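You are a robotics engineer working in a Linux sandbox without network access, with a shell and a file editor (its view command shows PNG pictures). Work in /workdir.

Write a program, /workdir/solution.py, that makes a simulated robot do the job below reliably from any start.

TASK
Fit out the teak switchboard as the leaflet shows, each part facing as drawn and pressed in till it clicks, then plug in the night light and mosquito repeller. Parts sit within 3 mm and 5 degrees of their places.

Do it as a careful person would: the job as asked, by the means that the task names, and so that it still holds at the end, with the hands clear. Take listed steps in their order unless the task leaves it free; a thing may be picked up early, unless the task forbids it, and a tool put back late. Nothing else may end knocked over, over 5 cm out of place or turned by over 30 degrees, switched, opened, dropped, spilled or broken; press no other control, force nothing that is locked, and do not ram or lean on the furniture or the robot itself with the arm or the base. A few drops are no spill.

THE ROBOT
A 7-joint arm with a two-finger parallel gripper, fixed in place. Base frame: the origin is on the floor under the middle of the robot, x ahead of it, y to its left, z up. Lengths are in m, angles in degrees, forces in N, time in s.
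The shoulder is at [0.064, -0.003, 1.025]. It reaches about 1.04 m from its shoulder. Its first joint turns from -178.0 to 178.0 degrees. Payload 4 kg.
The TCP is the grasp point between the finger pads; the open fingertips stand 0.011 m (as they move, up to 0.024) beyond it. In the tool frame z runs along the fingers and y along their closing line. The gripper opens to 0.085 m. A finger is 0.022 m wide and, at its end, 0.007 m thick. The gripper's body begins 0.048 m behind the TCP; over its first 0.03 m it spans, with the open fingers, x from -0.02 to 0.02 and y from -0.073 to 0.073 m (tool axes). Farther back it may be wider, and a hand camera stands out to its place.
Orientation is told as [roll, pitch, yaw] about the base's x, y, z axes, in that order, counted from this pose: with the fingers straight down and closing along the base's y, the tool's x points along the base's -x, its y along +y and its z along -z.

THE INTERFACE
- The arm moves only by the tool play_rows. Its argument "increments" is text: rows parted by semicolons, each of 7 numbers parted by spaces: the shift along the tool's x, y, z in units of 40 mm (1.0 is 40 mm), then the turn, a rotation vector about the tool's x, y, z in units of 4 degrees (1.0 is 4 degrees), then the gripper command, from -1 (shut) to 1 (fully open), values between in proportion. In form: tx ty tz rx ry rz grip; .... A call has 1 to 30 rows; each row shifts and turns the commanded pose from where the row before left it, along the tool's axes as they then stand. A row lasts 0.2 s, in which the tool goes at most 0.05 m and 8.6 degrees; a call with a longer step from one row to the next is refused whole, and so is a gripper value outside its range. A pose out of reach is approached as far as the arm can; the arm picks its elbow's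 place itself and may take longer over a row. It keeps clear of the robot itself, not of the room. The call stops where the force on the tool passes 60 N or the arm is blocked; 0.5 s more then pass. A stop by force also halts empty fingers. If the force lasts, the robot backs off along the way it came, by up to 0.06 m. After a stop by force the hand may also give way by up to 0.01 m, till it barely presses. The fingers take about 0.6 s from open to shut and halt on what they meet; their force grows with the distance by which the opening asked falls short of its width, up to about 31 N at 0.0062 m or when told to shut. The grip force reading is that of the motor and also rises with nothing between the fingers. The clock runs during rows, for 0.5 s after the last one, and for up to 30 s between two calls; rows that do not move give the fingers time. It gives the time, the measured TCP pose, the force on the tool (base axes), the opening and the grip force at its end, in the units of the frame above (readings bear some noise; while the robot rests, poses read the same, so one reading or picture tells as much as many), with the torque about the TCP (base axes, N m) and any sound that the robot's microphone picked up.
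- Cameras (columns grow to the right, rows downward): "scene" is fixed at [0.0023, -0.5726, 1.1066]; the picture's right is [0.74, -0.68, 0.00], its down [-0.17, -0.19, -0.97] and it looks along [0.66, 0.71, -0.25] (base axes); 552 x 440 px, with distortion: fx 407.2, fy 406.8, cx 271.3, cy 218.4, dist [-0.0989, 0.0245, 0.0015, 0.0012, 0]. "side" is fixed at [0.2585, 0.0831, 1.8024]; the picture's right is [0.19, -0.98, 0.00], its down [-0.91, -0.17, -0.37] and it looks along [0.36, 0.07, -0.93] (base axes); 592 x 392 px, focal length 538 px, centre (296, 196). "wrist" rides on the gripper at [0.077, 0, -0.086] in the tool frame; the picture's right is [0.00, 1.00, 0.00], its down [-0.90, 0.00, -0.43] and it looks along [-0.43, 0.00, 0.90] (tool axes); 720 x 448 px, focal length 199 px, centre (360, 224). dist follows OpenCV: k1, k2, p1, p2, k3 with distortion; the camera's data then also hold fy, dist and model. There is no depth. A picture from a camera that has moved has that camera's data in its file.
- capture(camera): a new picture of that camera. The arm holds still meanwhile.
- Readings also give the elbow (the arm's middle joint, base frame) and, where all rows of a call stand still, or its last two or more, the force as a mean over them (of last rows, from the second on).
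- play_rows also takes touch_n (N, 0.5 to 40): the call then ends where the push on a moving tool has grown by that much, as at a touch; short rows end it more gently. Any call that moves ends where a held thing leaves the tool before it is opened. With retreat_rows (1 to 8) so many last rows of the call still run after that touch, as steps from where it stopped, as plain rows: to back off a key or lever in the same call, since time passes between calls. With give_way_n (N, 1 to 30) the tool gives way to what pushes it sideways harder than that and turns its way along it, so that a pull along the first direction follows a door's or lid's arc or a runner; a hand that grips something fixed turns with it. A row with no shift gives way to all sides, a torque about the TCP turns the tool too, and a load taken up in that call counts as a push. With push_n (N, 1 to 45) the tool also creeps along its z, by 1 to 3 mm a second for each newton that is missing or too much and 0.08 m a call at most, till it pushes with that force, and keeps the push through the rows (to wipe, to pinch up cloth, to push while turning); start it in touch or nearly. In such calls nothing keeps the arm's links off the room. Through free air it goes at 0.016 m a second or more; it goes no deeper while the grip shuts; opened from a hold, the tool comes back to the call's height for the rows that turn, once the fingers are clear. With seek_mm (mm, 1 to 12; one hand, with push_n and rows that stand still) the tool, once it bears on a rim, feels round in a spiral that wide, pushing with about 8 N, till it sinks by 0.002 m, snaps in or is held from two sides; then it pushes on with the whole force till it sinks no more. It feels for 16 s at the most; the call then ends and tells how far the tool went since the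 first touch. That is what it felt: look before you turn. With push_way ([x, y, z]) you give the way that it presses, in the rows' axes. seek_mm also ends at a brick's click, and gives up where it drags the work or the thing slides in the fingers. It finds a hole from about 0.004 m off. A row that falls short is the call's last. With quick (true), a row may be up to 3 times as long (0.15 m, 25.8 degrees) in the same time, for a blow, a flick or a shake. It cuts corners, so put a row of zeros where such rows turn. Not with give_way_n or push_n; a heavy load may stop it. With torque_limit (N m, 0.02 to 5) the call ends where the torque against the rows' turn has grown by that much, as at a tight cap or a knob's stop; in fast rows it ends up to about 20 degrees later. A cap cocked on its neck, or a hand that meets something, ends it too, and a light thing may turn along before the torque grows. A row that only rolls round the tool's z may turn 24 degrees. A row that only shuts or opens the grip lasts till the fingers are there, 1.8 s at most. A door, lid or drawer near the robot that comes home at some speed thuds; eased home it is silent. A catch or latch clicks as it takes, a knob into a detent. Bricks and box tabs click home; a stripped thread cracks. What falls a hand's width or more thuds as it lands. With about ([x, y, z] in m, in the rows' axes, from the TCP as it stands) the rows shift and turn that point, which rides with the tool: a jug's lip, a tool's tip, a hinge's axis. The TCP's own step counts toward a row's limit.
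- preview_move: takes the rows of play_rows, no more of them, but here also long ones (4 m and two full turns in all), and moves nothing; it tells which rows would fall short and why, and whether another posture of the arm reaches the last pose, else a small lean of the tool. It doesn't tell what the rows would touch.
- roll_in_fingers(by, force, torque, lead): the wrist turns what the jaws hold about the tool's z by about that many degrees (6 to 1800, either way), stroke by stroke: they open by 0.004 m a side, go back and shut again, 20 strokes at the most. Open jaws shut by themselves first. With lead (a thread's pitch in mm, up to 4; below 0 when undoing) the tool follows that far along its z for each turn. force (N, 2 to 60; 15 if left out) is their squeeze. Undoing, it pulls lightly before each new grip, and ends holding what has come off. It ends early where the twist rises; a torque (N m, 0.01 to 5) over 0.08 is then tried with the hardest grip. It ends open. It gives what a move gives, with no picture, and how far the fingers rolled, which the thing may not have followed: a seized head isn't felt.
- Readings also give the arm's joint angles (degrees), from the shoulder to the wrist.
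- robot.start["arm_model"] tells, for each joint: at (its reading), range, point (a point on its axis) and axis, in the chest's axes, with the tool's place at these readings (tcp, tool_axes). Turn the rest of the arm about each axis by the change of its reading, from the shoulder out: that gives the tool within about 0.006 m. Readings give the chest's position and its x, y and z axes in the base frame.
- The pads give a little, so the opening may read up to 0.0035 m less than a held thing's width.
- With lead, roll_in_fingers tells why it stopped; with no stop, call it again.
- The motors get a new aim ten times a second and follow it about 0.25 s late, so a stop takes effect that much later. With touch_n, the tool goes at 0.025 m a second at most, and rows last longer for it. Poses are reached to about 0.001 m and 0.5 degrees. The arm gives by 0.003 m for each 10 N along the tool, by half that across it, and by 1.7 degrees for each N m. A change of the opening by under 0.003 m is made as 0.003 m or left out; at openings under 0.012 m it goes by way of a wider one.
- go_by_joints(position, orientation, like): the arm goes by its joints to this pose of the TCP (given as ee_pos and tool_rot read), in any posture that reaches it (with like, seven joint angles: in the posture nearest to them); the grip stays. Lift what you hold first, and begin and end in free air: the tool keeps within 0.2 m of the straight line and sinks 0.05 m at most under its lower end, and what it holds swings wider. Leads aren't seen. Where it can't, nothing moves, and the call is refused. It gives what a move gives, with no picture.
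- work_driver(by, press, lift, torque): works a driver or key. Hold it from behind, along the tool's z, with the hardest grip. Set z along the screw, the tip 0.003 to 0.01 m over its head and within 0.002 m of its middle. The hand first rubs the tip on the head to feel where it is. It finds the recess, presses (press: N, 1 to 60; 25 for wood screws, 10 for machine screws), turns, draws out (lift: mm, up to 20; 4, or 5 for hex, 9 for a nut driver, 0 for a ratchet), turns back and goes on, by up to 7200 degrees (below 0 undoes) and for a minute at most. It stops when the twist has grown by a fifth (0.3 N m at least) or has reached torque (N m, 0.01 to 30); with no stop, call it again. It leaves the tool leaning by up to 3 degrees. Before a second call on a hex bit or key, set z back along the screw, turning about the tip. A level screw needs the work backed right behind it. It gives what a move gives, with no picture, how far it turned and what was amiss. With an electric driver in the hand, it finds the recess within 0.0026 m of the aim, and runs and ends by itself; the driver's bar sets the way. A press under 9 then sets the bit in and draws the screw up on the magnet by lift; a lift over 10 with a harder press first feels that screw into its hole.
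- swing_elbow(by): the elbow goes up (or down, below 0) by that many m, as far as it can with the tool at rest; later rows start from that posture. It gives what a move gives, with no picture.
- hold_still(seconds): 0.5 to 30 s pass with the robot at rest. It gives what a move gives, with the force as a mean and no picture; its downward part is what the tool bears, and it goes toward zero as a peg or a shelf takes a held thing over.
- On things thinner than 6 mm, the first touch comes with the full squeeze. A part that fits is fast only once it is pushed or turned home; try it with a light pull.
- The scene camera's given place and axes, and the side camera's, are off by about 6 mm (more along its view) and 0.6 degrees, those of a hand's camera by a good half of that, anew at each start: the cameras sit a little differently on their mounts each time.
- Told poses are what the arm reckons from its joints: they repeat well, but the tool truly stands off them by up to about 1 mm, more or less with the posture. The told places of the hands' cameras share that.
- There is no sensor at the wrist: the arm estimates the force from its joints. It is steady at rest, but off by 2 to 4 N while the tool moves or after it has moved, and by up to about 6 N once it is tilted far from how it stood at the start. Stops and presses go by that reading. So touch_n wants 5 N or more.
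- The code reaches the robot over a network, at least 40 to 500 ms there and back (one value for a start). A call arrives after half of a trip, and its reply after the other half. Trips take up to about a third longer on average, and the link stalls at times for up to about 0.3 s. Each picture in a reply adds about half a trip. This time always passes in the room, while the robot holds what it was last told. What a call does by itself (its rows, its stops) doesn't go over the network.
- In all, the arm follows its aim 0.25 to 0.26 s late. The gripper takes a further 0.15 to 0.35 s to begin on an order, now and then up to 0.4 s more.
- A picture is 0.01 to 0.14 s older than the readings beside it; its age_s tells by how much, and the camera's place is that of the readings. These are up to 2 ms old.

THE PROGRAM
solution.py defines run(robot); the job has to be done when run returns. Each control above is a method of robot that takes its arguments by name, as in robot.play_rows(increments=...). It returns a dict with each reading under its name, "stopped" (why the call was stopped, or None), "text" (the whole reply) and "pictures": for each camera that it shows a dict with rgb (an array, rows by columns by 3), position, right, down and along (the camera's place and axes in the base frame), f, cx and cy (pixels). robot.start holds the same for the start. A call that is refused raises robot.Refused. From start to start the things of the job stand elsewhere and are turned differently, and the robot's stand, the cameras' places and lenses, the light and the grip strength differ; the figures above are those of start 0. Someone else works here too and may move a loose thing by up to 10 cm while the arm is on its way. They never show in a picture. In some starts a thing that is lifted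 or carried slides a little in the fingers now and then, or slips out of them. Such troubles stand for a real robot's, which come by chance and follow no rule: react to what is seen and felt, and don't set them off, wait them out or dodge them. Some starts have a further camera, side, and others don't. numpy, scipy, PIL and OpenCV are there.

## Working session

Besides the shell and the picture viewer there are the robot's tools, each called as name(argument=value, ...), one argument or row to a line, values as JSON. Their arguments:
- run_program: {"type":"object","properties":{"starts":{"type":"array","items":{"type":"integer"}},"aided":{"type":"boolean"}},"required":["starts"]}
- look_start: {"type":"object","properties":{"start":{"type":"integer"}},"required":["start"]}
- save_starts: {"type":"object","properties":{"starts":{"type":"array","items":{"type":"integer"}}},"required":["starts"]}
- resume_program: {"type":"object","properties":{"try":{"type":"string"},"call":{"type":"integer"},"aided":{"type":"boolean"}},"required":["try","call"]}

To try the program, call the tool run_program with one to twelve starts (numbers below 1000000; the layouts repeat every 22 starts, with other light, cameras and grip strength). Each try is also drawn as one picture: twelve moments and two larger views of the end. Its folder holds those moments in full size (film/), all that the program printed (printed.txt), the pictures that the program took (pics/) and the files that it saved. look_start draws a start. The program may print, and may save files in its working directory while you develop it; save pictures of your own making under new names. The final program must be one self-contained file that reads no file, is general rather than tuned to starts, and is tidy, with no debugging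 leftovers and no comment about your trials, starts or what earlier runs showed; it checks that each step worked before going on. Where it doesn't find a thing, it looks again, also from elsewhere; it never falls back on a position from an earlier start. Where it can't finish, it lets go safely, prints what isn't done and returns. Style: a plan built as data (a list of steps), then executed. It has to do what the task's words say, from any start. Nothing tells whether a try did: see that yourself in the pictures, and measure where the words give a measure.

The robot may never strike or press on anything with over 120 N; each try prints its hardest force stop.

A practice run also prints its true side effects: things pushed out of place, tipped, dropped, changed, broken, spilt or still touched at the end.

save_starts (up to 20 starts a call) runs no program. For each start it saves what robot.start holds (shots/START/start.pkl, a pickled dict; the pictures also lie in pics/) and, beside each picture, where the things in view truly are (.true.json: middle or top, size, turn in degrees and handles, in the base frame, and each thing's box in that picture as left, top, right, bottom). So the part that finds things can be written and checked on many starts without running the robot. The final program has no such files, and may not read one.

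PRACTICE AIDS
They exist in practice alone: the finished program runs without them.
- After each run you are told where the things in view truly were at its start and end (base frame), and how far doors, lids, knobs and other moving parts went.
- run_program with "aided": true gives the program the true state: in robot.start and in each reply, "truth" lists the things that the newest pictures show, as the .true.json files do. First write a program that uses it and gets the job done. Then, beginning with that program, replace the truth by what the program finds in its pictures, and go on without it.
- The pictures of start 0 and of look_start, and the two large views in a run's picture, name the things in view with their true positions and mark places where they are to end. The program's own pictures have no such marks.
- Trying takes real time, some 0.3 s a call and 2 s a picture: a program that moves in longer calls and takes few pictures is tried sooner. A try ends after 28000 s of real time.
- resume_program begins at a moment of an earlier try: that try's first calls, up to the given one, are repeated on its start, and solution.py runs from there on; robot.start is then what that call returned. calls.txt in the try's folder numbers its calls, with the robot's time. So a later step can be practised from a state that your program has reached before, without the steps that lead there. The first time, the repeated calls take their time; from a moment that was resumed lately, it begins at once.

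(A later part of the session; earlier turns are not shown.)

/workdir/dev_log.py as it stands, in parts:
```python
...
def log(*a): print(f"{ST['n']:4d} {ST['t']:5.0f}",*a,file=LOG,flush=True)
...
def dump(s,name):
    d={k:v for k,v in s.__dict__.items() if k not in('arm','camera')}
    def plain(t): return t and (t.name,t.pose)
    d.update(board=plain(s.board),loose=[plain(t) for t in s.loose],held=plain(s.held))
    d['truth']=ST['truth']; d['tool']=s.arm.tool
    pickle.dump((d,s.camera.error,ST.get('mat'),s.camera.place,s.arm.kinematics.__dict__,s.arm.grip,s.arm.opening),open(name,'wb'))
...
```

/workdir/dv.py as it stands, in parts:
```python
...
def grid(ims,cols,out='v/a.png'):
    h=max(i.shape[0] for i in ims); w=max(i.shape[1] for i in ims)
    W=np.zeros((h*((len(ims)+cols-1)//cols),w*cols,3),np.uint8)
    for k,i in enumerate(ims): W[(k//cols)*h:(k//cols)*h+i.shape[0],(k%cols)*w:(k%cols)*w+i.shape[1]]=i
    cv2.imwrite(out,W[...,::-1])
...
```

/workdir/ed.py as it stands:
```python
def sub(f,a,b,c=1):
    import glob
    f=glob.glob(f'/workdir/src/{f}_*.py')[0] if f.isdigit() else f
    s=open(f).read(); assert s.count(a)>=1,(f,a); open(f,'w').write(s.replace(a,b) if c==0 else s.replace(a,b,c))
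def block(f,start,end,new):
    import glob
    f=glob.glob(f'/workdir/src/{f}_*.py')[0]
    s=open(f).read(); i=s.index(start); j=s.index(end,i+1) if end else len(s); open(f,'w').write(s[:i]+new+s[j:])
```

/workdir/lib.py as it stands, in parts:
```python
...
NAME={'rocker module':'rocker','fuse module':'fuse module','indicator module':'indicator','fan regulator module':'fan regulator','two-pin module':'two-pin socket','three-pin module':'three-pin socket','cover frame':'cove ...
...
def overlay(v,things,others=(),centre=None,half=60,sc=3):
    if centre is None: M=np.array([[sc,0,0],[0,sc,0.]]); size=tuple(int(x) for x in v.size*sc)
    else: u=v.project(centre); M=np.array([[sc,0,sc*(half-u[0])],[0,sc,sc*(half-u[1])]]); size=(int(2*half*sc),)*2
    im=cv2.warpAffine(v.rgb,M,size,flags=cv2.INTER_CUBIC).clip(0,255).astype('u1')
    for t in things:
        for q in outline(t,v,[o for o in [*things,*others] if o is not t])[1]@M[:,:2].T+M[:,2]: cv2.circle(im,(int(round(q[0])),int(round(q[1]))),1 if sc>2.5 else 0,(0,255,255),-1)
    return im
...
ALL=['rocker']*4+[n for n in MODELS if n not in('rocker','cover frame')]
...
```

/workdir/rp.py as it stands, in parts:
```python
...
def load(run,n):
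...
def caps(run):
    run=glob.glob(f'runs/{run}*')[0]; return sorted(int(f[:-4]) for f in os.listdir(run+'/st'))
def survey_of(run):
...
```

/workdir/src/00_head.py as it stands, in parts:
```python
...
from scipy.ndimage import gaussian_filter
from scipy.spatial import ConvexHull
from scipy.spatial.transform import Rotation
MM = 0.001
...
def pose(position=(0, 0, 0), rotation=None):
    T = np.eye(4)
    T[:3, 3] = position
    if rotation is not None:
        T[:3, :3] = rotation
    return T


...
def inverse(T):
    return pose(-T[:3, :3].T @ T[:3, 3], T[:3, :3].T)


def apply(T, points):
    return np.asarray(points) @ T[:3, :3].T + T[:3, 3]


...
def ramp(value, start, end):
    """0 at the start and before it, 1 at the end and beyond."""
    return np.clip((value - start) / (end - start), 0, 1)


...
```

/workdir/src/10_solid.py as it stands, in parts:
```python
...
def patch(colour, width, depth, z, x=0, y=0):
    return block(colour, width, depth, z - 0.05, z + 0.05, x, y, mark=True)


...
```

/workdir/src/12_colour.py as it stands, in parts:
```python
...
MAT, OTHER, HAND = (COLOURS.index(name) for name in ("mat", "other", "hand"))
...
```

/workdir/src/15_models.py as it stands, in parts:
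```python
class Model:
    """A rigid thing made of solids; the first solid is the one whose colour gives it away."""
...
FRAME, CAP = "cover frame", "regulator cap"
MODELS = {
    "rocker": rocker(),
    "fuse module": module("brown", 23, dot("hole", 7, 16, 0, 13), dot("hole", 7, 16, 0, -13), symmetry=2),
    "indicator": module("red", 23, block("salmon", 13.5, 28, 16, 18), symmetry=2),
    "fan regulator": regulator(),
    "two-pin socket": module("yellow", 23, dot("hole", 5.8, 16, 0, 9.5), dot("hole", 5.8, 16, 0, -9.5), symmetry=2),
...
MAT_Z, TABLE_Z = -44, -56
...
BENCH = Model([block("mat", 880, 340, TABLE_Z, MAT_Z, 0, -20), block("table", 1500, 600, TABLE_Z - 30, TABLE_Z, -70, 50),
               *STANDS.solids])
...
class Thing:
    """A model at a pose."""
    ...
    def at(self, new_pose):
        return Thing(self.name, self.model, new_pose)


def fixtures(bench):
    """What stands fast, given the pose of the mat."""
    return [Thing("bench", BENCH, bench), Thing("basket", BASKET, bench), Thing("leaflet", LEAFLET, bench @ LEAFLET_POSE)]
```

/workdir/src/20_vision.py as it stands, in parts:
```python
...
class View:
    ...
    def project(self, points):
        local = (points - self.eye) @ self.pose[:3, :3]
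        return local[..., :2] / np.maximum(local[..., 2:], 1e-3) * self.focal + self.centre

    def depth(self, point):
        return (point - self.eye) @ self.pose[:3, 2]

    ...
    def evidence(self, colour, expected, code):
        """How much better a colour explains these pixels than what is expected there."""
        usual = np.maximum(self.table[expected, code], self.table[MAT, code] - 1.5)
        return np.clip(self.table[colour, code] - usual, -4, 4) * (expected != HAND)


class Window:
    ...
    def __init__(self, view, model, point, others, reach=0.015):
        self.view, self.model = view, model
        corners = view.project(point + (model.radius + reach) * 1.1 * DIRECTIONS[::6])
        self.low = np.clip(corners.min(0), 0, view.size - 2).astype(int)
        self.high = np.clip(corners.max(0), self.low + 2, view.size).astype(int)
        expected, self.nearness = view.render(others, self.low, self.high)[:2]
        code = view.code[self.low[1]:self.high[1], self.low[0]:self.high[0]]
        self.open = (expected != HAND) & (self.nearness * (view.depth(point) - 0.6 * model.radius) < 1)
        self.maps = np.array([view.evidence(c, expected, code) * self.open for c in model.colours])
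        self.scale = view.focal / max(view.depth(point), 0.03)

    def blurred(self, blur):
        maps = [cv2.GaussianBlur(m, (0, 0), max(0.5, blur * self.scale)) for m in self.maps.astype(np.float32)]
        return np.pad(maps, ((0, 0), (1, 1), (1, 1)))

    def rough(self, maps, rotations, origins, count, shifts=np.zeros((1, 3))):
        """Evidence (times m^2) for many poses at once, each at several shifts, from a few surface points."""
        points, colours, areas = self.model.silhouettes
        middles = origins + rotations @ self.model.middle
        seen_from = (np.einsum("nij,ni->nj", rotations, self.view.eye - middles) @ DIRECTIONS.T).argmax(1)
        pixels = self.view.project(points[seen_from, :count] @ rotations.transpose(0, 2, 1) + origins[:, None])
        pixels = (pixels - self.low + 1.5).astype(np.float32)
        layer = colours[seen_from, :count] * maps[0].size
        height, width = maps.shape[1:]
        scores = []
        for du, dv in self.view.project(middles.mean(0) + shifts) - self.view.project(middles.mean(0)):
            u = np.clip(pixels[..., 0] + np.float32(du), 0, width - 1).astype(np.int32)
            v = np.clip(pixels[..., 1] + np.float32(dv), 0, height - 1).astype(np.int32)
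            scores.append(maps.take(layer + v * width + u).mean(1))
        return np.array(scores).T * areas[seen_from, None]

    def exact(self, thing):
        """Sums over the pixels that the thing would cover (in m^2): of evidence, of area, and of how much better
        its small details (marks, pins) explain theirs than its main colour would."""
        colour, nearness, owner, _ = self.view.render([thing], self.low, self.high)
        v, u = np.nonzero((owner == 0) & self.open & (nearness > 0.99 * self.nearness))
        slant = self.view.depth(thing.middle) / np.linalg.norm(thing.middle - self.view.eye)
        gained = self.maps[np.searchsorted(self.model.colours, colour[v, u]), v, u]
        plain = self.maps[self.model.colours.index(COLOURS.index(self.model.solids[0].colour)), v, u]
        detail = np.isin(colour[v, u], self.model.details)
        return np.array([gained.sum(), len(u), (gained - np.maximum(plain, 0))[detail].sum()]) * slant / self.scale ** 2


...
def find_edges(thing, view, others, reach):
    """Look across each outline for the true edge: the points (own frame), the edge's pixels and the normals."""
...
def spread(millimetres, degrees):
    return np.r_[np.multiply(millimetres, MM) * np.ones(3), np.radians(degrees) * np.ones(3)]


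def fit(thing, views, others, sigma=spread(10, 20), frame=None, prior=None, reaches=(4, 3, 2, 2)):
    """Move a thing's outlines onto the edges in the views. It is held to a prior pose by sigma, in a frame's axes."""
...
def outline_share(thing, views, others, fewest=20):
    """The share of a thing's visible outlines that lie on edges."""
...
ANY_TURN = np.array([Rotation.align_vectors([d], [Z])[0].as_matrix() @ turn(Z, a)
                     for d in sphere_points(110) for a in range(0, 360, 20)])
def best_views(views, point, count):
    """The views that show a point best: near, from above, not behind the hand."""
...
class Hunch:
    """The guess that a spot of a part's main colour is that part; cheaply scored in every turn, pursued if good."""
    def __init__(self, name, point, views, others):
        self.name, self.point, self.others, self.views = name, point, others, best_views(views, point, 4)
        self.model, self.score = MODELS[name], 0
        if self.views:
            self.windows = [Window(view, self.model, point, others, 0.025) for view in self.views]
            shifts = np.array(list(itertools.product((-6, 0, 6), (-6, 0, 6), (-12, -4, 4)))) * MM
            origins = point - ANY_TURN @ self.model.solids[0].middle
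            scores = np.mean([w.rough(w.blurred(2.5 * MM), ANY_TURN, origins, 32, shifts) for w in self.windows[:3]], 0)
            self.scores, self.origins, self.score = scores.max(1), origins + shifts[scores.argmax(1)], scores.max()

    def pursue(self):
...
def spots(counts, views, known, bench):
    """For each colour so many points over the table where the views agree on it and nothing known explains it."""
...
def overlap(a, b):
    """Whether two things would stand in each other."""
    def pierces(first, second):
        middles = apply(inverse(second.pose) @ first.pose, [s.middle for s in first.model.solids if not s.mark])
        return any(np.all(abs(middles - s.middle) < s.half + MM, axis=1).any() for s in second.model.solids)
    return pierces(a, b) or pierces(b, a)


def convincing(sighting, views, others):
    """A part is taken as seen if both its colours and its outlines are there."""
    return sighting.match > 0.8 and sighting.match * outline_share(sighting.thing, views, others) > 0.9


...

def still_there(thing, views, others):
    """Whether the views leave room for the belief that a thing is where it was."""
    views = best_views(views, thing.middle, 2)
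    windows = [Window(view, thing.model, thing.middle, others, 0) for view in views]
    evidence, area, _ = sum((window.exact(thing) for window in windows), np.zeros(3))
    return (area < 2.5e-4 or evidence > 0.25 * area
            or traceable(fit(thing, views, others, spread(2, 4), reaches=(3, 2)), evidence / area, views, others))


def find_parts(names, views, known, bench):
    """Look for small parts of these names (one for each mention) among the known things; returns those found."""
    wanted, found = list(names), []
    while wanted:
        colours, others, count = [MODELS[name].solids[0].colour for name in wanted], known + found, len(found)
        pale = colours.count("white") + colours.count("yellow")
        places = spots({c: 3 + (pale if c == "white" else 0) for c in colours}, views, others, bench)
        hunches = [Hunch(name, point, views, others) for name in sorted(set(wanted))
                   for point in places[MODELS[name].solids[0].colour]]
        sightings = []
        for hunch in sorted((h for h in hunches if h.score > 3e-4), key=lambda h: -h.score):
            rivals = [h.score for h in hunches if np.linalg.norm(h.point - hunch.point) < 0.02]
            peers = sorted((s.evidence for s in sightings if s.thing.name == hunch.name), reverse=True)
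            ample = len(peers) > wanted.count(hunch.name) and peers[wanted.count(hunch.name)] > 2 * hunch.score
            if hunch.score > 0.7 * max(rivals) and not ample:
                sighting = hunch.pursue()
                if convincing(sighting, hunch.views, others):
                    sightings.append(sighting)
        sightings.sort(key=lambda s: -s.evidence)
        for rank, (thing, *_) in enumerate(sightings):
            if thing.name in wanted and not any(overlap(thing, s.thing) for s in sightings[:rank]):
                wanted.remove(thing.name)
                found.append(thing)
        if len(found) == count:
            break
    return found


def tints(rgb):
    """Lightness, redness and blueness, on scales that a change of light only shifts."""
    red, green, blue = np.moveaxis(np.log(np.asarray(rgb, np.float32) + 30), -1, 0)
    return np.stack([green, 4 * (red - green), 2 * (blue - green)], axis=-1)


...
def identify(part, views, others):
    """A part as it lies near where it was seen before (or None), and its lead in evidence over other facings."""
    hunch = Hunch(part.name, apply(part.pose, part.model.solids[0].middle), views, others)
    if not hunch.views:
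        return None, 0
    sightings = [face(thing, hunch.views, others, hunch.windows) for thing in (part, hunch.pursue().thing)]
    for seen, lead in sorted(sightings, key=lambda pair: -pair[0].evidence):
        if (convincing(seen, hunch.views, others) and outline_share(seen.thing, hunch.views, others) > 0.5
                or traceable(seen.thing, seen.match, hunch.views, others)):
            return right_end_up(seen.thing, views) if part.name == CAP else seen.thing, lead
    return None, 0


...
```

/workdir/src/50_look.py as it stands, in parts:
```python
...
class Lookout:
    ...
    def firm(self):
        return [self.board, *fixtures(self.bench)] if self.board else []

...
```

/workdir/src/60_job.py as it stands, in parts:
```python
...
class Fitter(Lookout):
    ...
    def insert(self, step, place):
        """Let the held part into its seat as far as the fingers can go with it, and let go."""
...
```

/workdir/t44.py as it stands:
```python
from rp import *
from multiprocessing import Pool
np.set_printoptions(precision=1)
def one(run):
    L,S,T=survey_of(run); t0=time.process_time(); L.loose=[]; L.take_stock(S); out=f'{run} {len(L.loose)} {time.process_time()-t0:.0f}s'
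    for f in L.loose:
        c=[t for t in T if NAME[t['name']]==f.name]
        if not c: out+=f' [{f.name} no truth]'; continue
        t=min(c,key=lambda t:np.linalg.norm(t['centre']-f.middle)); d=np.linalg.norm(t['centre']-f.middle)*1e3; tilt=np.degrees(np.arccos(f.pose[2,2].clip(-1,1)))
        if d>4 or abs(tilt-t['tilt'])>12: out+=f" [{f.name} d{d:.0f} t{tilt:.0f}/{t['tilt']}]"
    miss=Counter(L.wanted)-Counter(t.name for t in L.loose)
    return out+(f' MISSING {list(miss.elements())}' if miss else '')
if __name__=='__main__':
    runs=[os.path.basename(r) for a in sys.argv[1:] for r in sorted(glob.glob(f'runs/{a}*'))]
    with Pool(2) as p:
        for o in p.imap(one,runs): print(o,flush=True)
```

```bash
cd /workdir && export OMP_NUM_THREADS=1 OPENBLAS_NUM_THREADS=1; cat > /tmp/e.py <<'EOF'
import sys; sys.path.insert(0,'/workdir')
from ed import *
sub('00','from scipy.spatial import ConvexHull','from scipy.optimize import linear_sum_assignment\nfrom scipy.spatial import ConvexHull')
sub('20','''        return np.clip(self.table[colour, code] - usual, -4, 4) * (expected != HAND)
''','''        return np.interp(self.table[colour, code] - usual, (-4, 3.5, 12), (-4, 3.5, 5)) * (expected != HAND)
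''')
sub('20','''        self.scale = view.focal / max(view.depth(point), 0.03)

''','''        self.scale = view.focal / max(view.depth(point), 0.03)
        self.floor = floor_under(point, next(thing.pose for thing in others if thing.name == "bench"))

    def penalty(self, rotations, heights):
        """What is taken off the evidence for poses at which the model would reach into the floor."""
        lowest = (rotations[:, 2] @ self.model.points.T).min(1)[:, None] + heights
        return 4 * ramp(self.floor - lowest, 3 * MM, 20 * MM)

''')
sub('20','''        return np.array(scores).T * areas[seen_from, None]
''','''        return (np.array(scores).T - self.penalty(rotations, origins[:, 2:] + shifts[:, 2])) * areas[seen_from, None]
''')
sub('20','''        return np.array([gained.sum(), len(u), (gained - np.maximum(plain, 0))[detail].sum()]) * slant / self.scale ** 2
''','''        total = gained.sum() - len(u) * self.penalty(thing.pose[None, :3, :3], thing.pose[2, 3]).item()
        return np.array([total, len(u), (gained - np.maximum(plain, 0))[detail].sum()]) * slant / self.scale ** 2
''')
sub('15','''def fixtures(bench):''','''def floor_under(point, bench):
    """The height that nothing near a point can lie below: the mat's or, from near its edge on, the table's."""
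    mat = BENCH.solids[0]
    well_on = np.all((abs(apply(inverse(bench), point) - mat.middle) < mat.half - 0.03)[:2])
    return bench[2, 3] + (MAT_Z if well_on else TABLE_Z) * MM


def fixtures(bench):''')
block('20','def find_parts','def tints','''def allot(sightings, names):
    """Share out the names among the places at which things were seen, so that the evidence is greatest in all."""
    places = []
    for sighting in sorted(sightings, key=lambda s: -s.evidence):
        best, readings = next((place for place in places if overlap(sighting.thing, place[0].thing)), (sighting, {}))
        if not readings:
            places.append((best, readings))
        if sighting.evidence > 0.9 * best.evidence:
            readings.setdefault(sighting.thing.name, sighting)
    worth = [[readings[name].evidence if name in readings else 0 for name in names] for _, readings in places]
    pairs = zip(*linear_sum_assignment(np.reshape(worth, (-1, len(names))), maximize=True))
    return [places[i][1][names[k]].thing for i, k in pairs if worth[i][k] > 0]


def find_parts(names, views, known, bench):
    """Look for small parts of these names (one for each mention) among the known things; returns those found."""
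    wanted, found = list(names), []
    while wanted:
        colours, others = [MODELS[name].solids[0].colour for name in wanted], known + found
        pale = [colour for colour in colours if colour in ("white", "yellow")]
        places = spots({c: 3 + len(pale) * (c in pale) for c in colours}, views, others, bench)
        hunches = [Hunch(name, point, views, others) for name in sorted(set(wanted))
                   for point in places[MODELS[name].solids[0].colour]]
        sightings = []
        for hunch in sorted((h for h in hunches if h.score > 3e-4), key=lambda h: -h.score):
            rivals = [h.score for h in hunches if np.linalg.norm(h.point - hunch.point) < 0.02]
            peers = sorted((s.evidence for s in sightings if s.thing.name == hunch.name), reverse=True)
            ample = len(peers) > wanted.count(hunch.name) and peers[wanted.count(hunch.name)] > 2 * hunch.score
            if hunch.score > 0.7 * max(rivals) and not ample:
                sighting = hunch.pursue()
                if convincing(sighting, hunch.views, others):
                    sightings.append(sighting)
        new = allot(sightings, wanted)
        if not new:
            break
        found += new
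        wanted = list((Counter(wanted) - Counter(thing.name for thing in new)).elements())
    return found


''')
EOF
python3 /tmp/e.py; timeout 578 python3 t44.py 021 022
```

```text
021_start34 14 46s
021_start35 14 39s [regulator cap d1 t179/0]
021_start42 14 45s [regulator cap d1 t177/0]
021_start45 14 40s [two-pin socket d7 t90/85] [fuse carrier d185 t41/102]
021_start50 14 38s [regulator cap d1 t179/0]
021_start51 14 47s
022_start38 14 37s
022_start39 14 43s
022_start46 14 42s [regulator cap d1 t179/0]
022_start47 14 47s [regulator cap d1 t179/0]
022_start52 13 42s [regulator cap d2 t178/0] MISSING ['mosquito repeller']
022_start56 14 47s
022_start67 14 48s [two-pin socket d5 t88/85]
022_start73 14 44s [mosquito repeller d10 t86/90]
```

```bash
cd /workdir && export OMP_NUM_THREADS=1 OPENBLAS_NUM_THREADS=1; cat > t43.py <<'EOF'
from rp import *
np.set_printoptions(precision=1)
L,S,T=survey_of(sys.argv[1]); name=sys.argv[2]; known=L.firm()+[t for t in L.loose if t.name==FRAME]
tr=[t for t in T if NAME[t['name']]==name][0]['centre']; print('true',tr*1e3)
G=find_parts.__globals__; _c=convincing; last=[]
def conv(s,v,o):
    r=_c(s,v,o)
    if s.thing.name==name or np.linalg.norm(s.thing.middle-tr)<0.03:
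        print(s.thing.name,(s.thing.middle*1e3).round(),round(s.thing.pose[2,2],2),'ev',round(s.evidence*1e4,1),'m',round(s.match,2),'det',round(s.details*1e4,2),'sh',round(outline_share(s.thing,v,o),2),r)
        if s.thing.name==name: last.append([overlay(w,[s.thing],o,s.thing.middle,41,4) for w in v[:2]])
    return r
G['convincing']=conv
F=find_parts(ALL,S,known,L.bench); print(len(F))
pickle.dump(last,open(f'/tmp/{sys.argv[1]}.pkl','wb'))
EOF
python3 t43.py 021_start45 "fuse carrier" > /tmp/a.txt & python3 t43.py 022_start52 "mosquito repeller"; wait; cat /tmp/a.txt; python3 -c "
import pickle,dv
a=pickle.load(open('/tmp/021_start45.pkl','rb'));b=pickle.load(open('/tmp/022_start52.pkl','rb'))
dv.grid(sum(a[:4]+b[:2],[]),4)"
```

```text
Traceback (most recent call last):
  File "/workdir/t43.py", line 4, in <module>
    tr=[t for t in T if NAME[t['name']]==name][0]['centre']; print('true',tr*1e3)
                                                                          ~~^~~~
TypeError: can't multiply sequence by non-int of type 'float'
Traceback (most recent call last):
  File "/workdir/t43.py", line 4, in <module>
    tr=[t for t in T if NAME[t['name']]==name][0]['centre']; print('true',tr*1e3)
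                                                                          ~~^~~~
TypeError: can't multiply sequence by non-int of type 'float'
Traceback (most recent call last):
  File "<string>", line 3, in <module>
    a=pickle.load(open('/tmp/021_start45.pkl','rb'));b=pickle.load(open('/tmp/022_start52.pkl','rb'))
                  ~~~~^^^^^^^^^^^^^^^^^^^^^^^^^^^^^
FileNotFoundError: [Errno 2] No such file or directory: '/tmp/021_start45.pkl'
```

View /workdir/v/a.png

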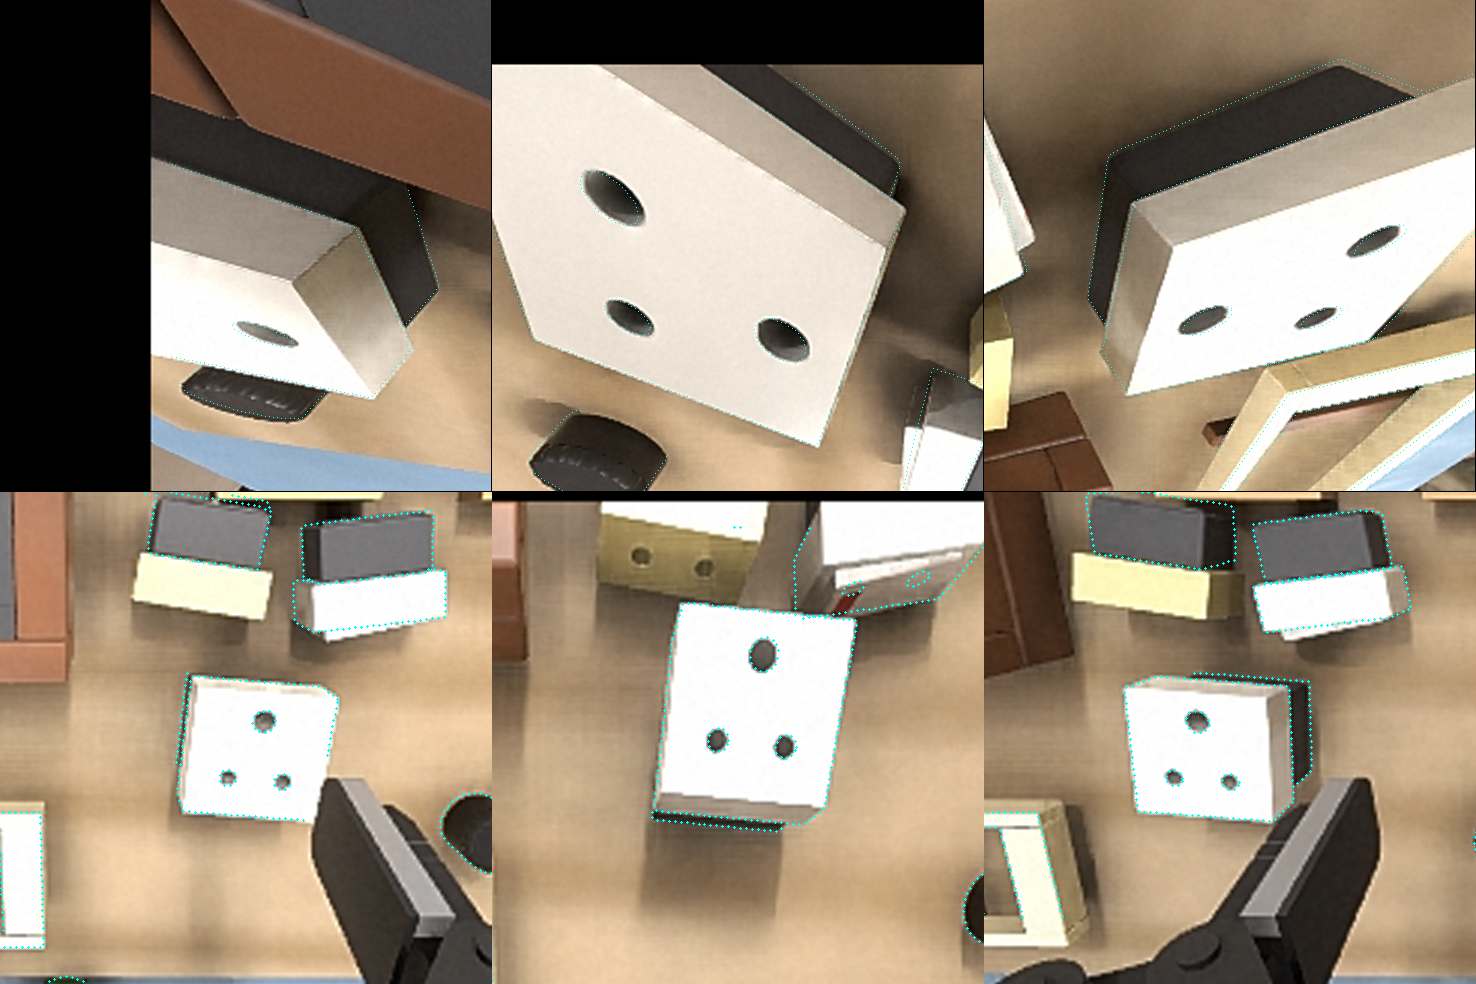

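```bash
cd /workdir && export OMP_NUM_THREADS=1 OPENBLAS_NUM_THREADS=1; sed -i "s/^tr=\(.*\)\['centre'\];/tr=np.array(\1['centre']);/" t43.py; python3 t43.py 021_start45 "fuse carrier" > /tmp/a.txt & python3 t43.py 022_start52 "mosquito repeller"; wait; cat /tmp/a.txt; python3 -c "
import pickle,dv
a=pickle.load(open('/tmp/021_start45.pkl','rb'));b=pickle.load(open('/tmp/022_start52.pkl','rb'))
dv.grid(sum(a[:4]+b[:2],[]),4)"
```

```text
true [855.  90. 767.]
12
true [704. 402. 758.]
fuse carrier [596. -40. 780.] 0.64 ev 39.0 m 3.68 det -2.73 sh 0.26 True
fuse carrier [609. 465. 759.] 0.05 ev 28.1 m 2.8 det -1.45 sh 0.31 False
fuse carrier [620. 566. 769.] 0.75 ev 32.2 m 2.87 det -1.05 sh 0.43 True
fuse carrier [633. 570. 763.] 0.31 ev 32.0 m 2.91 det -1.72 sh 0.28 False
fuse carrier [442.  36. 749.] -0.09 ev 20.5 m 1.95 det -0.18 sh 0.47 True
fuse carrier [703. 403. 758.] -0.21 ev 22.0 m 2.17 det 1.38 sh 0.91 True
13
```

```bash
cd /workdir && export OMP_NUM_THREADS=1 OPENBLAS_NUM_THREADS=1; cat > /tmp/e.py <<'EOF'
import sys; sys.path.insert(0,'/workdir')
from ed import *
sub('20','''            origins = point - ANY_TURN @ self.model.solids[0].middle
''','''            origins = point - ANY_TURN @ self.model.solids[0].middle
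            resting = self.windows[0].floor - (ANY_TURN[:, 2] @ self.model.points.T).min(1)
            origins[:, 2] = np.maximum(origins[:, 2], resting + 4 * MM)
''')
sub('20','''                if convincing(sighting, hunch.views, others):
                    sightings.append(sighting)
''','''                share = outline_share(sighting.thing, hunch.views, others)
                if convincing(sighting, share):
                    sightings.append(sighting._replace(evidence=sighting.evidence * share))
''')
sub('20','peers[wanted.count(hunch.name)] > 2 * hunch.score','peers[wanted.count(hunch.name)] > 1.5 * hunch.score')
sub('20','sighting.evidence > 0.9 * best.evidence','sighting.evidence > 0.8 * best.evidence')
block('20','def convincing','def still_there','''def convincing(sighting, share):
    """A part is taken as seen if both its colours and a share of its outlines are there."""
    return sighting.match > 0.8 and sighting.match * share > 0.9


def traceable(match, share):
    """Whether sharp outlines make up for a thing's colours, which mirrored light can spoil."""
    return match > -1.5 and share > 0.72


''')
sub('20','''    return (area < 2.5e-4 or evidence > 0.25 * area
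            or traceable(fit(thing, views, others, spread(2, 4), reaches=(3, 2)), evidence / area, views, others))
''','''    if area < 2.5e-4 or evidence > 0.25 * area:
        return True
    return traceable(evidence / area, outline_share(fit(thing, views, others, spread(2, 4), reaches=(3, 2)), views, others))
''')
sub('20','''        if (convincing(seen, hunch.views, others) and outline_share(seen.thing, hunch.views, others) > 0.5
                or traceable(seen.thing, seen.match, hunch.views, others)):
''','''        share = outline_share(seen.thing, hunch.views, others)
        if convincing(seen, share) and share > 0.5 or traceable(seen.match, share):
''')
EOF
python3 /tmp/e.py; timeout 578 python3 t44.py 021 022
```

```text
021_start34 14 40s
021_start35 14 39s [regulator cap d1 t179/0]
021_start42 14 45s [regulator cap d1 t177/0]
021_start45 14 44s [two-pin socket d7 t90/85] [regulator cap d1 t179/0]
021_start50 14 36s [regulator cap d1 t179/0]
021_start51 14 44s
022_start38 14 36s [regulator cap d1 t179/0]
022_start39 14 37s
022_start46 14 36s
022_start47 14 32s [regulator cap d1 t101/0]
022_start52 14 30s [regulator cap d3 t100/0]
022_start56 14 32s
022_start67 14 38s [two-pin socket d5 t88/85]
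022_start73 14 41s [mosquito repeller d8 t89/90]
```

```bash
cd /workdir && export OMP_NUM_THREADS=1 OPENBLAS_NUM_THREADS=1; grep -h -B3 -A3 "met something" runs/022_start39/log.txt runs/022_start46/log.txt runs/021_start51/log.txt | grep -v "lead\|  off" | cut -c1-170; cat > t45.py <<'EOF'
from rp import *
ims=[]
for run in ['022_start39','022_start46','021_start51']:
    for l in open(f'runs/{run}/log.txt'):
        if 'met something' in l:
            n=max(c for c in caps(run) if c<int(l[:4])); L,v=load(run,n); p=L.loose[0]
            ims.append(overlay(v,L.loose,L.firm(),p.middle,160,2.2))
dv.grid(ims,2)
EOF
python3 t45.py
```

```text
 243   630 inspect fuse module [-252.  -23.  -33.] moved [0.8 1.4] ERR [ 0.5 -0.5 -0.3] tilt 83.8/85 yaw -88.9/94.0 True
 243   630 plan 20.0 w 38 c 0.8 y [ 0. -1.  0.] 4 > 6 stage [ 321. -122.  -33.] ptilt 86
 250   663 TROUBLE the fingers met something on their way to the fuse module
 259   682 inspect fuse module [-252.  -23.  -33.] moved [0.2 0.6] ERR [ 0.3 -0.4 -0.2] tilt 83.5/85 yaw -85.6/94.0 True
 259   682 plan 16.8 w 45 c 0.4 y [ 0. -1.  0.] 23 > 60 stage [-260. -140.  -24.] ptilt 0
 267   713 TROUBLE the fingers met something on their way to the fuse module
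 276   730 inspect fuse module [-252.  -23.  -33.] moved [0.2 0.4] ERR [ 0.3 -0.3 -0.2] tilt 83.8/85 yaw -90.6/94.0 True
 276   730 plan 18.3 w 45 c 1.3 y [-0.  1. -0.] 44 > 40 final [ 0.  0. 10.] ptilt 0
--
 333   834 inspect indicator [-258.  -28.  -33.] moved [0.5 0.7] ERR [-0.3 -0.2 -0.6] tilt 83.8/85 yaw 66.0/-111.0 True
 333   834 plan 21.6 w 45 c 0.3 y [-0.  1. -0.] 4 > 6 stage [-221.  -40.  -33.] ptilt 86
 338   856 TROUBLE the fingers met something on their way to the indicator
 351   888 inspect indicator [-257.  -28.  -33.] moved [0.4 0.3] ERR [-0.3 -0.4 -0.3] tilt 83.8/85 yaw 66.2/-111.0 True
 351   888 plan 22.1 w 45 c 0.3 y [ 0. -1.  0.] 16 > 14 stage [-240. -121.  -33.] ptilt 86
--
 100   256 inspect rocker [288. -37. -32.] moved [0.4 2.1] ERR [ 0.1  0.4 -0.2] tilt 90.5/90 yaw -73.4/146.0 True
 100   256 plan 20.5 w 38 c 0.8 y [-0.  1.  0.] 11 > 6 stage [ 360. -140.  -33.] ptilt 86
 105   279 TROUBLE the fingers met something on their way to the rocker
 112   293 inspect rocker [288. -37. -33.] moved [0.4 0.7] ERR [ 0.1  0.3 -0.6] tilt 90.1/90 yaw 52.6/146.0 True
 112   293 plan 21.8 w 45 c 0.8 y [ 0. -1.  0.] 10 > 14 stage [ 360. -140.  -33.] ptilt 86
```

View /workdir/v/a.png

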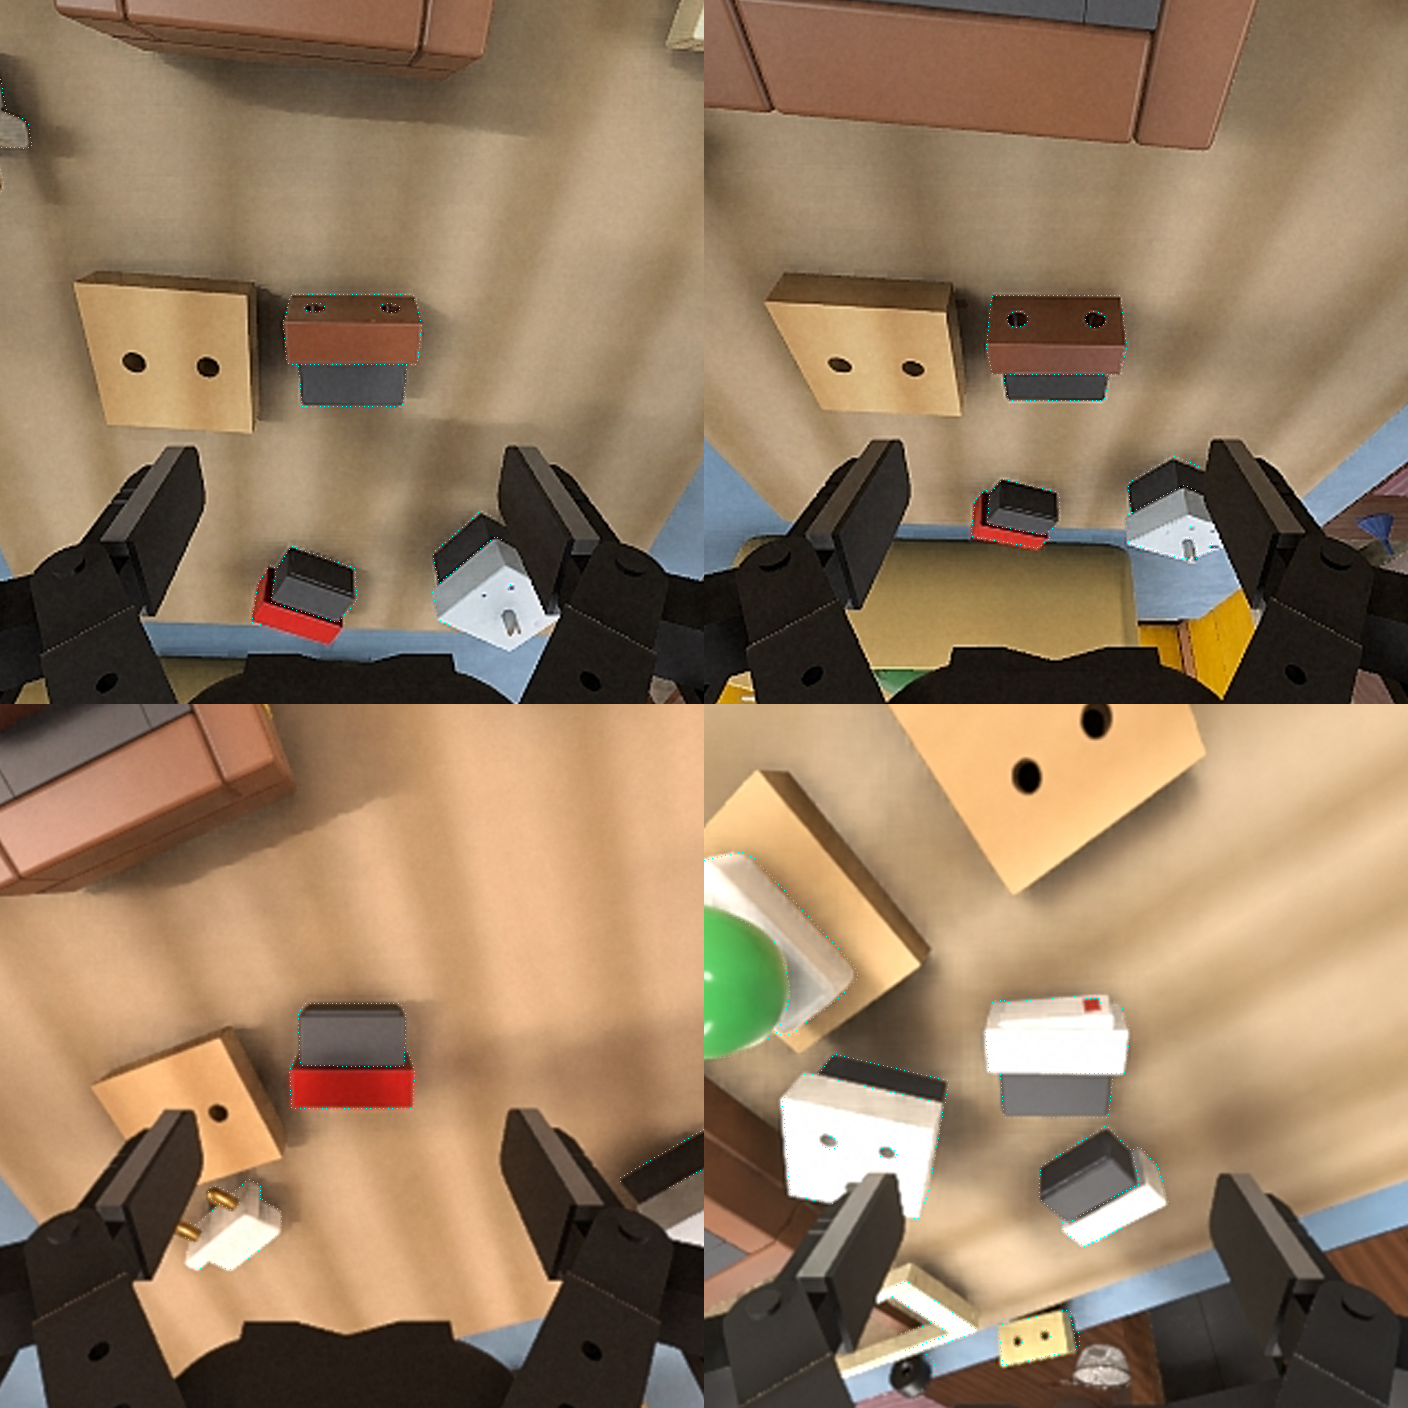

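```bash
cd /workdir && export OMP_NUM_THREADS=1 OPENBLAS_NUM_THREADS=1; cat > t45.py <<'EOF'
from rp import *
from scipy.optimize import least_squares
np.set_printoptions(precision=1)
for run in ['022_start39','022_start46','021_start51','022_start52','022_start38']:
    c=caps(run)[:70:1]; S=[load(run,n) for n in c[17:]]; out=run
    for x in (-260,245,335):
        L=S[0][0]; p=apply(L.bench,np.array([x,42,-30])*MM)
        VV=best_views([v for _,v in S],p,8); who={id(v):l for l,v in S}
        q=np.array([x,42,56,56,16.])
        mk=lambda q:Thing('s',Model([block('mat',q[2],q[3],MAT_Z,MAT_Z+q[4]-0.1,q[0],q[1]),patch('pine',q[2],q[3],MAT_Z+q[4],q[0],q[1])]),L.bench)
        for reach in (8,6,4,3,2):
            E=[]
            for v in VV:
                l=who[id(v)]; o=[l.board,*l.loose,Thing('bench',Model(BENCH.solids[:2]),L.bench)]+([l.held.at(v.tool@l.held.pose)] if l.held else [])
                pts,px,nr=find_edges(mk(q),v,o,reach); k=pts[:,2]>(MAT_Z+q[4]-1)*MM
                E.append((v,(pts[k]/MM-[q[0],q[1],0])[:,:2]/q[2:4],px[k],nr[k]))
            def res(q): return np.concatenate([((v.project(apply(L.bench,np.c_[u*q[2:4]+q[:2],np.full(len(u),MAT_Z+q[4])]*MM))-px)*nr).sum(1) for v,u,px,nr in E])
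            q=least_squares(res,q,loss='cauchy',f_scale=reach/4).x
        out+=f' {q}'
    print(out)
EOF
python3 t45.py
```

```text
022_start39 [-259.9   42.2   55.5   55.8   16. ] [245.2  41.6  55.8  56.1  16. ] [335.2  41.8  55.5  55.7  15.9]
022_start46 [-259.6   42.2   55.7   56.    15.8] [245.2  41.9  55.9  56.1  16. ] [335.2  41.9  55.9  56.1  16.1]
021_start51 [-259.5   41.3   56.6   56.3   16. ] [244.9  41.9  55.7  55.9  15.6] [335.   41.6  55.9  55.7  15.6]
022_start52 [-259.5   42.3   55.8   56.    15.8] [250.1  38.3  61.6  54.8  19.3] [334.2  41.4  55.   55.4  15.8]
022_start38 [-259.5   42.    56.1   56.2   15.5] [245.5  41.4  55.9  55.7  16. ] [335.2  41.3  55.3  55.4  16.3]
```

```bash
cd /workdir && sed -n 244,251p runs/022_start39/calls.txt; cat > solution.py <<'EOF'
from PIL import Image
def run(robot):
    print({k:v for k,v in robot.start.items() if k in('ee_pos','tool_rot','opening','contact_force','wrist_torque','stopped')})
    for c in ('wrist','scene'):
        Image.fromarray(robot.capture(camera=c)['pictures'][c]['rgb']).save(c+'_x.png')
EOF
```

```text
244 645.2 s play_rows
245 652.1 s play_rows
246 655.6 s play_rows
247 656.0 s capture
248 657.7 s play_rows
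249 661.2 s play_rows
250 662.7 s play_rows
251 664.2 s play_rows
```

resume_program(
  try="022_start39",
  call=249,
)

```text
start 39: the program ran to its end; ended at 663 s after 2 calls; force stops 0; side effects: sb board is still touched; picture: runs/023_start39/film.png
truly, at the start (base frame, m): rocker module middle [0.527, 0.315, 0.767], turned -90.0 degrees; rocker module middle [0.52, 0.239, 0.758], turned -137.0 degrees; rocker module middle [0.527, -0.235, 0.767], turned -90.0 degrees; rocker module middle [0.663, -0.362, 0.758], turned 68.0 degrees; fuse module middle [0.644, 0.292, 0.758], turned 94.0 degrees; indicator module middle [0.658, 0.433, 0.758], turned -114.0 degrees; fan regulator module middle [0.565, 0.405, 0.77], turned 150.0 degrees; two-pin module middle [0.462, -0.072, 0.753], turned 165.0 degrees; three-pin module middle [0.568, -0.176, 0.765], turned -110.0 degrees; cover frame middle [0.537, 0.04, 0.761], turned -90.0 degrees; porcelain fuse carrier middle [0.769, 0.229, 0.758], turned -88.0 degrees; regulator cap middle [0.494, -0.35, 0.756], turned -93.0 degrees; night light middle [0.709, -0.205, 0.782], turned -90.0 degrees; mosquito repeller middle [0.66, -0.282, 0.767], turned 158.0 degrees
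truly, at the end (base frame, m): rocker module middle [0.667, 0.014, 0.791], turned -90.0 degrees; rocker module middle [0.667, 0.116, 0.791], turned -90.0 degrees; rocker module middle [0.667, -0.038, 0.791], turned -90.0 degrees; rocker module middle [0.667, 0.09, 0.791], turned -90.0 degrees; fuse module middle [0.644, 0.293, 0.758], turned 94.0 degrees; indicator module middle [0.658, 0.432, 0.758], turned -114.0 degrees; fan regulator module middle [0.565, 0.405, 0.77], turned 150.0 degrees; two-pin module middle [0.461, -0.072, 0.753], turned 165.0 degrees; three-pin module middle [0.568, -0.176, 0.765], turned -110.0 degrees; cover frame middle [0.537, 0.04, 0.761], turned -90.0 degrees; porcelain fuse carrier middle [0.769, 0.229, 0.758], turned -88.0 degrees; regulator cap middle [0.494, -0.35, 0.756], turned -93.0 degrees; night light middle [0.709, -0.205, 0.782], turned -90.0 degrees; mosquito repeller middle [0.66, -0.282, 0.767], turned 154.0 degrees; teak switch case middle [0.667, 0.04, 0.769], turned -90.0 degrees; switchboard work board middle [0.647, 0.04, 0.749], turned -90.0 degrees
{'stopped': None, 'ee_pos': [0.6441, 0.3044, 0.7777], 'tool_rot': [-0.1, -4.1, 94.5], 'contact_force': [-1.4, -1.2, 4.3], 'wrist_torque': [-0.15, 0.01, 0.08], 'opening': 0.0541}
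```

```bash
cd /workdir && python3 -c "
import cv2,numpy as np
a=cv2.imread('runs/023_start39/wrist_x.png'); a=cv2.resize(a[120:400,220:500],None,fx=4,fy=4,interpolation=cv2.INTER_CUBIC); a=(255*(a/255.)**0.6).astype('u1'); cv2.imwrite('v/a.png',a)"
```

```text
(no output)
```

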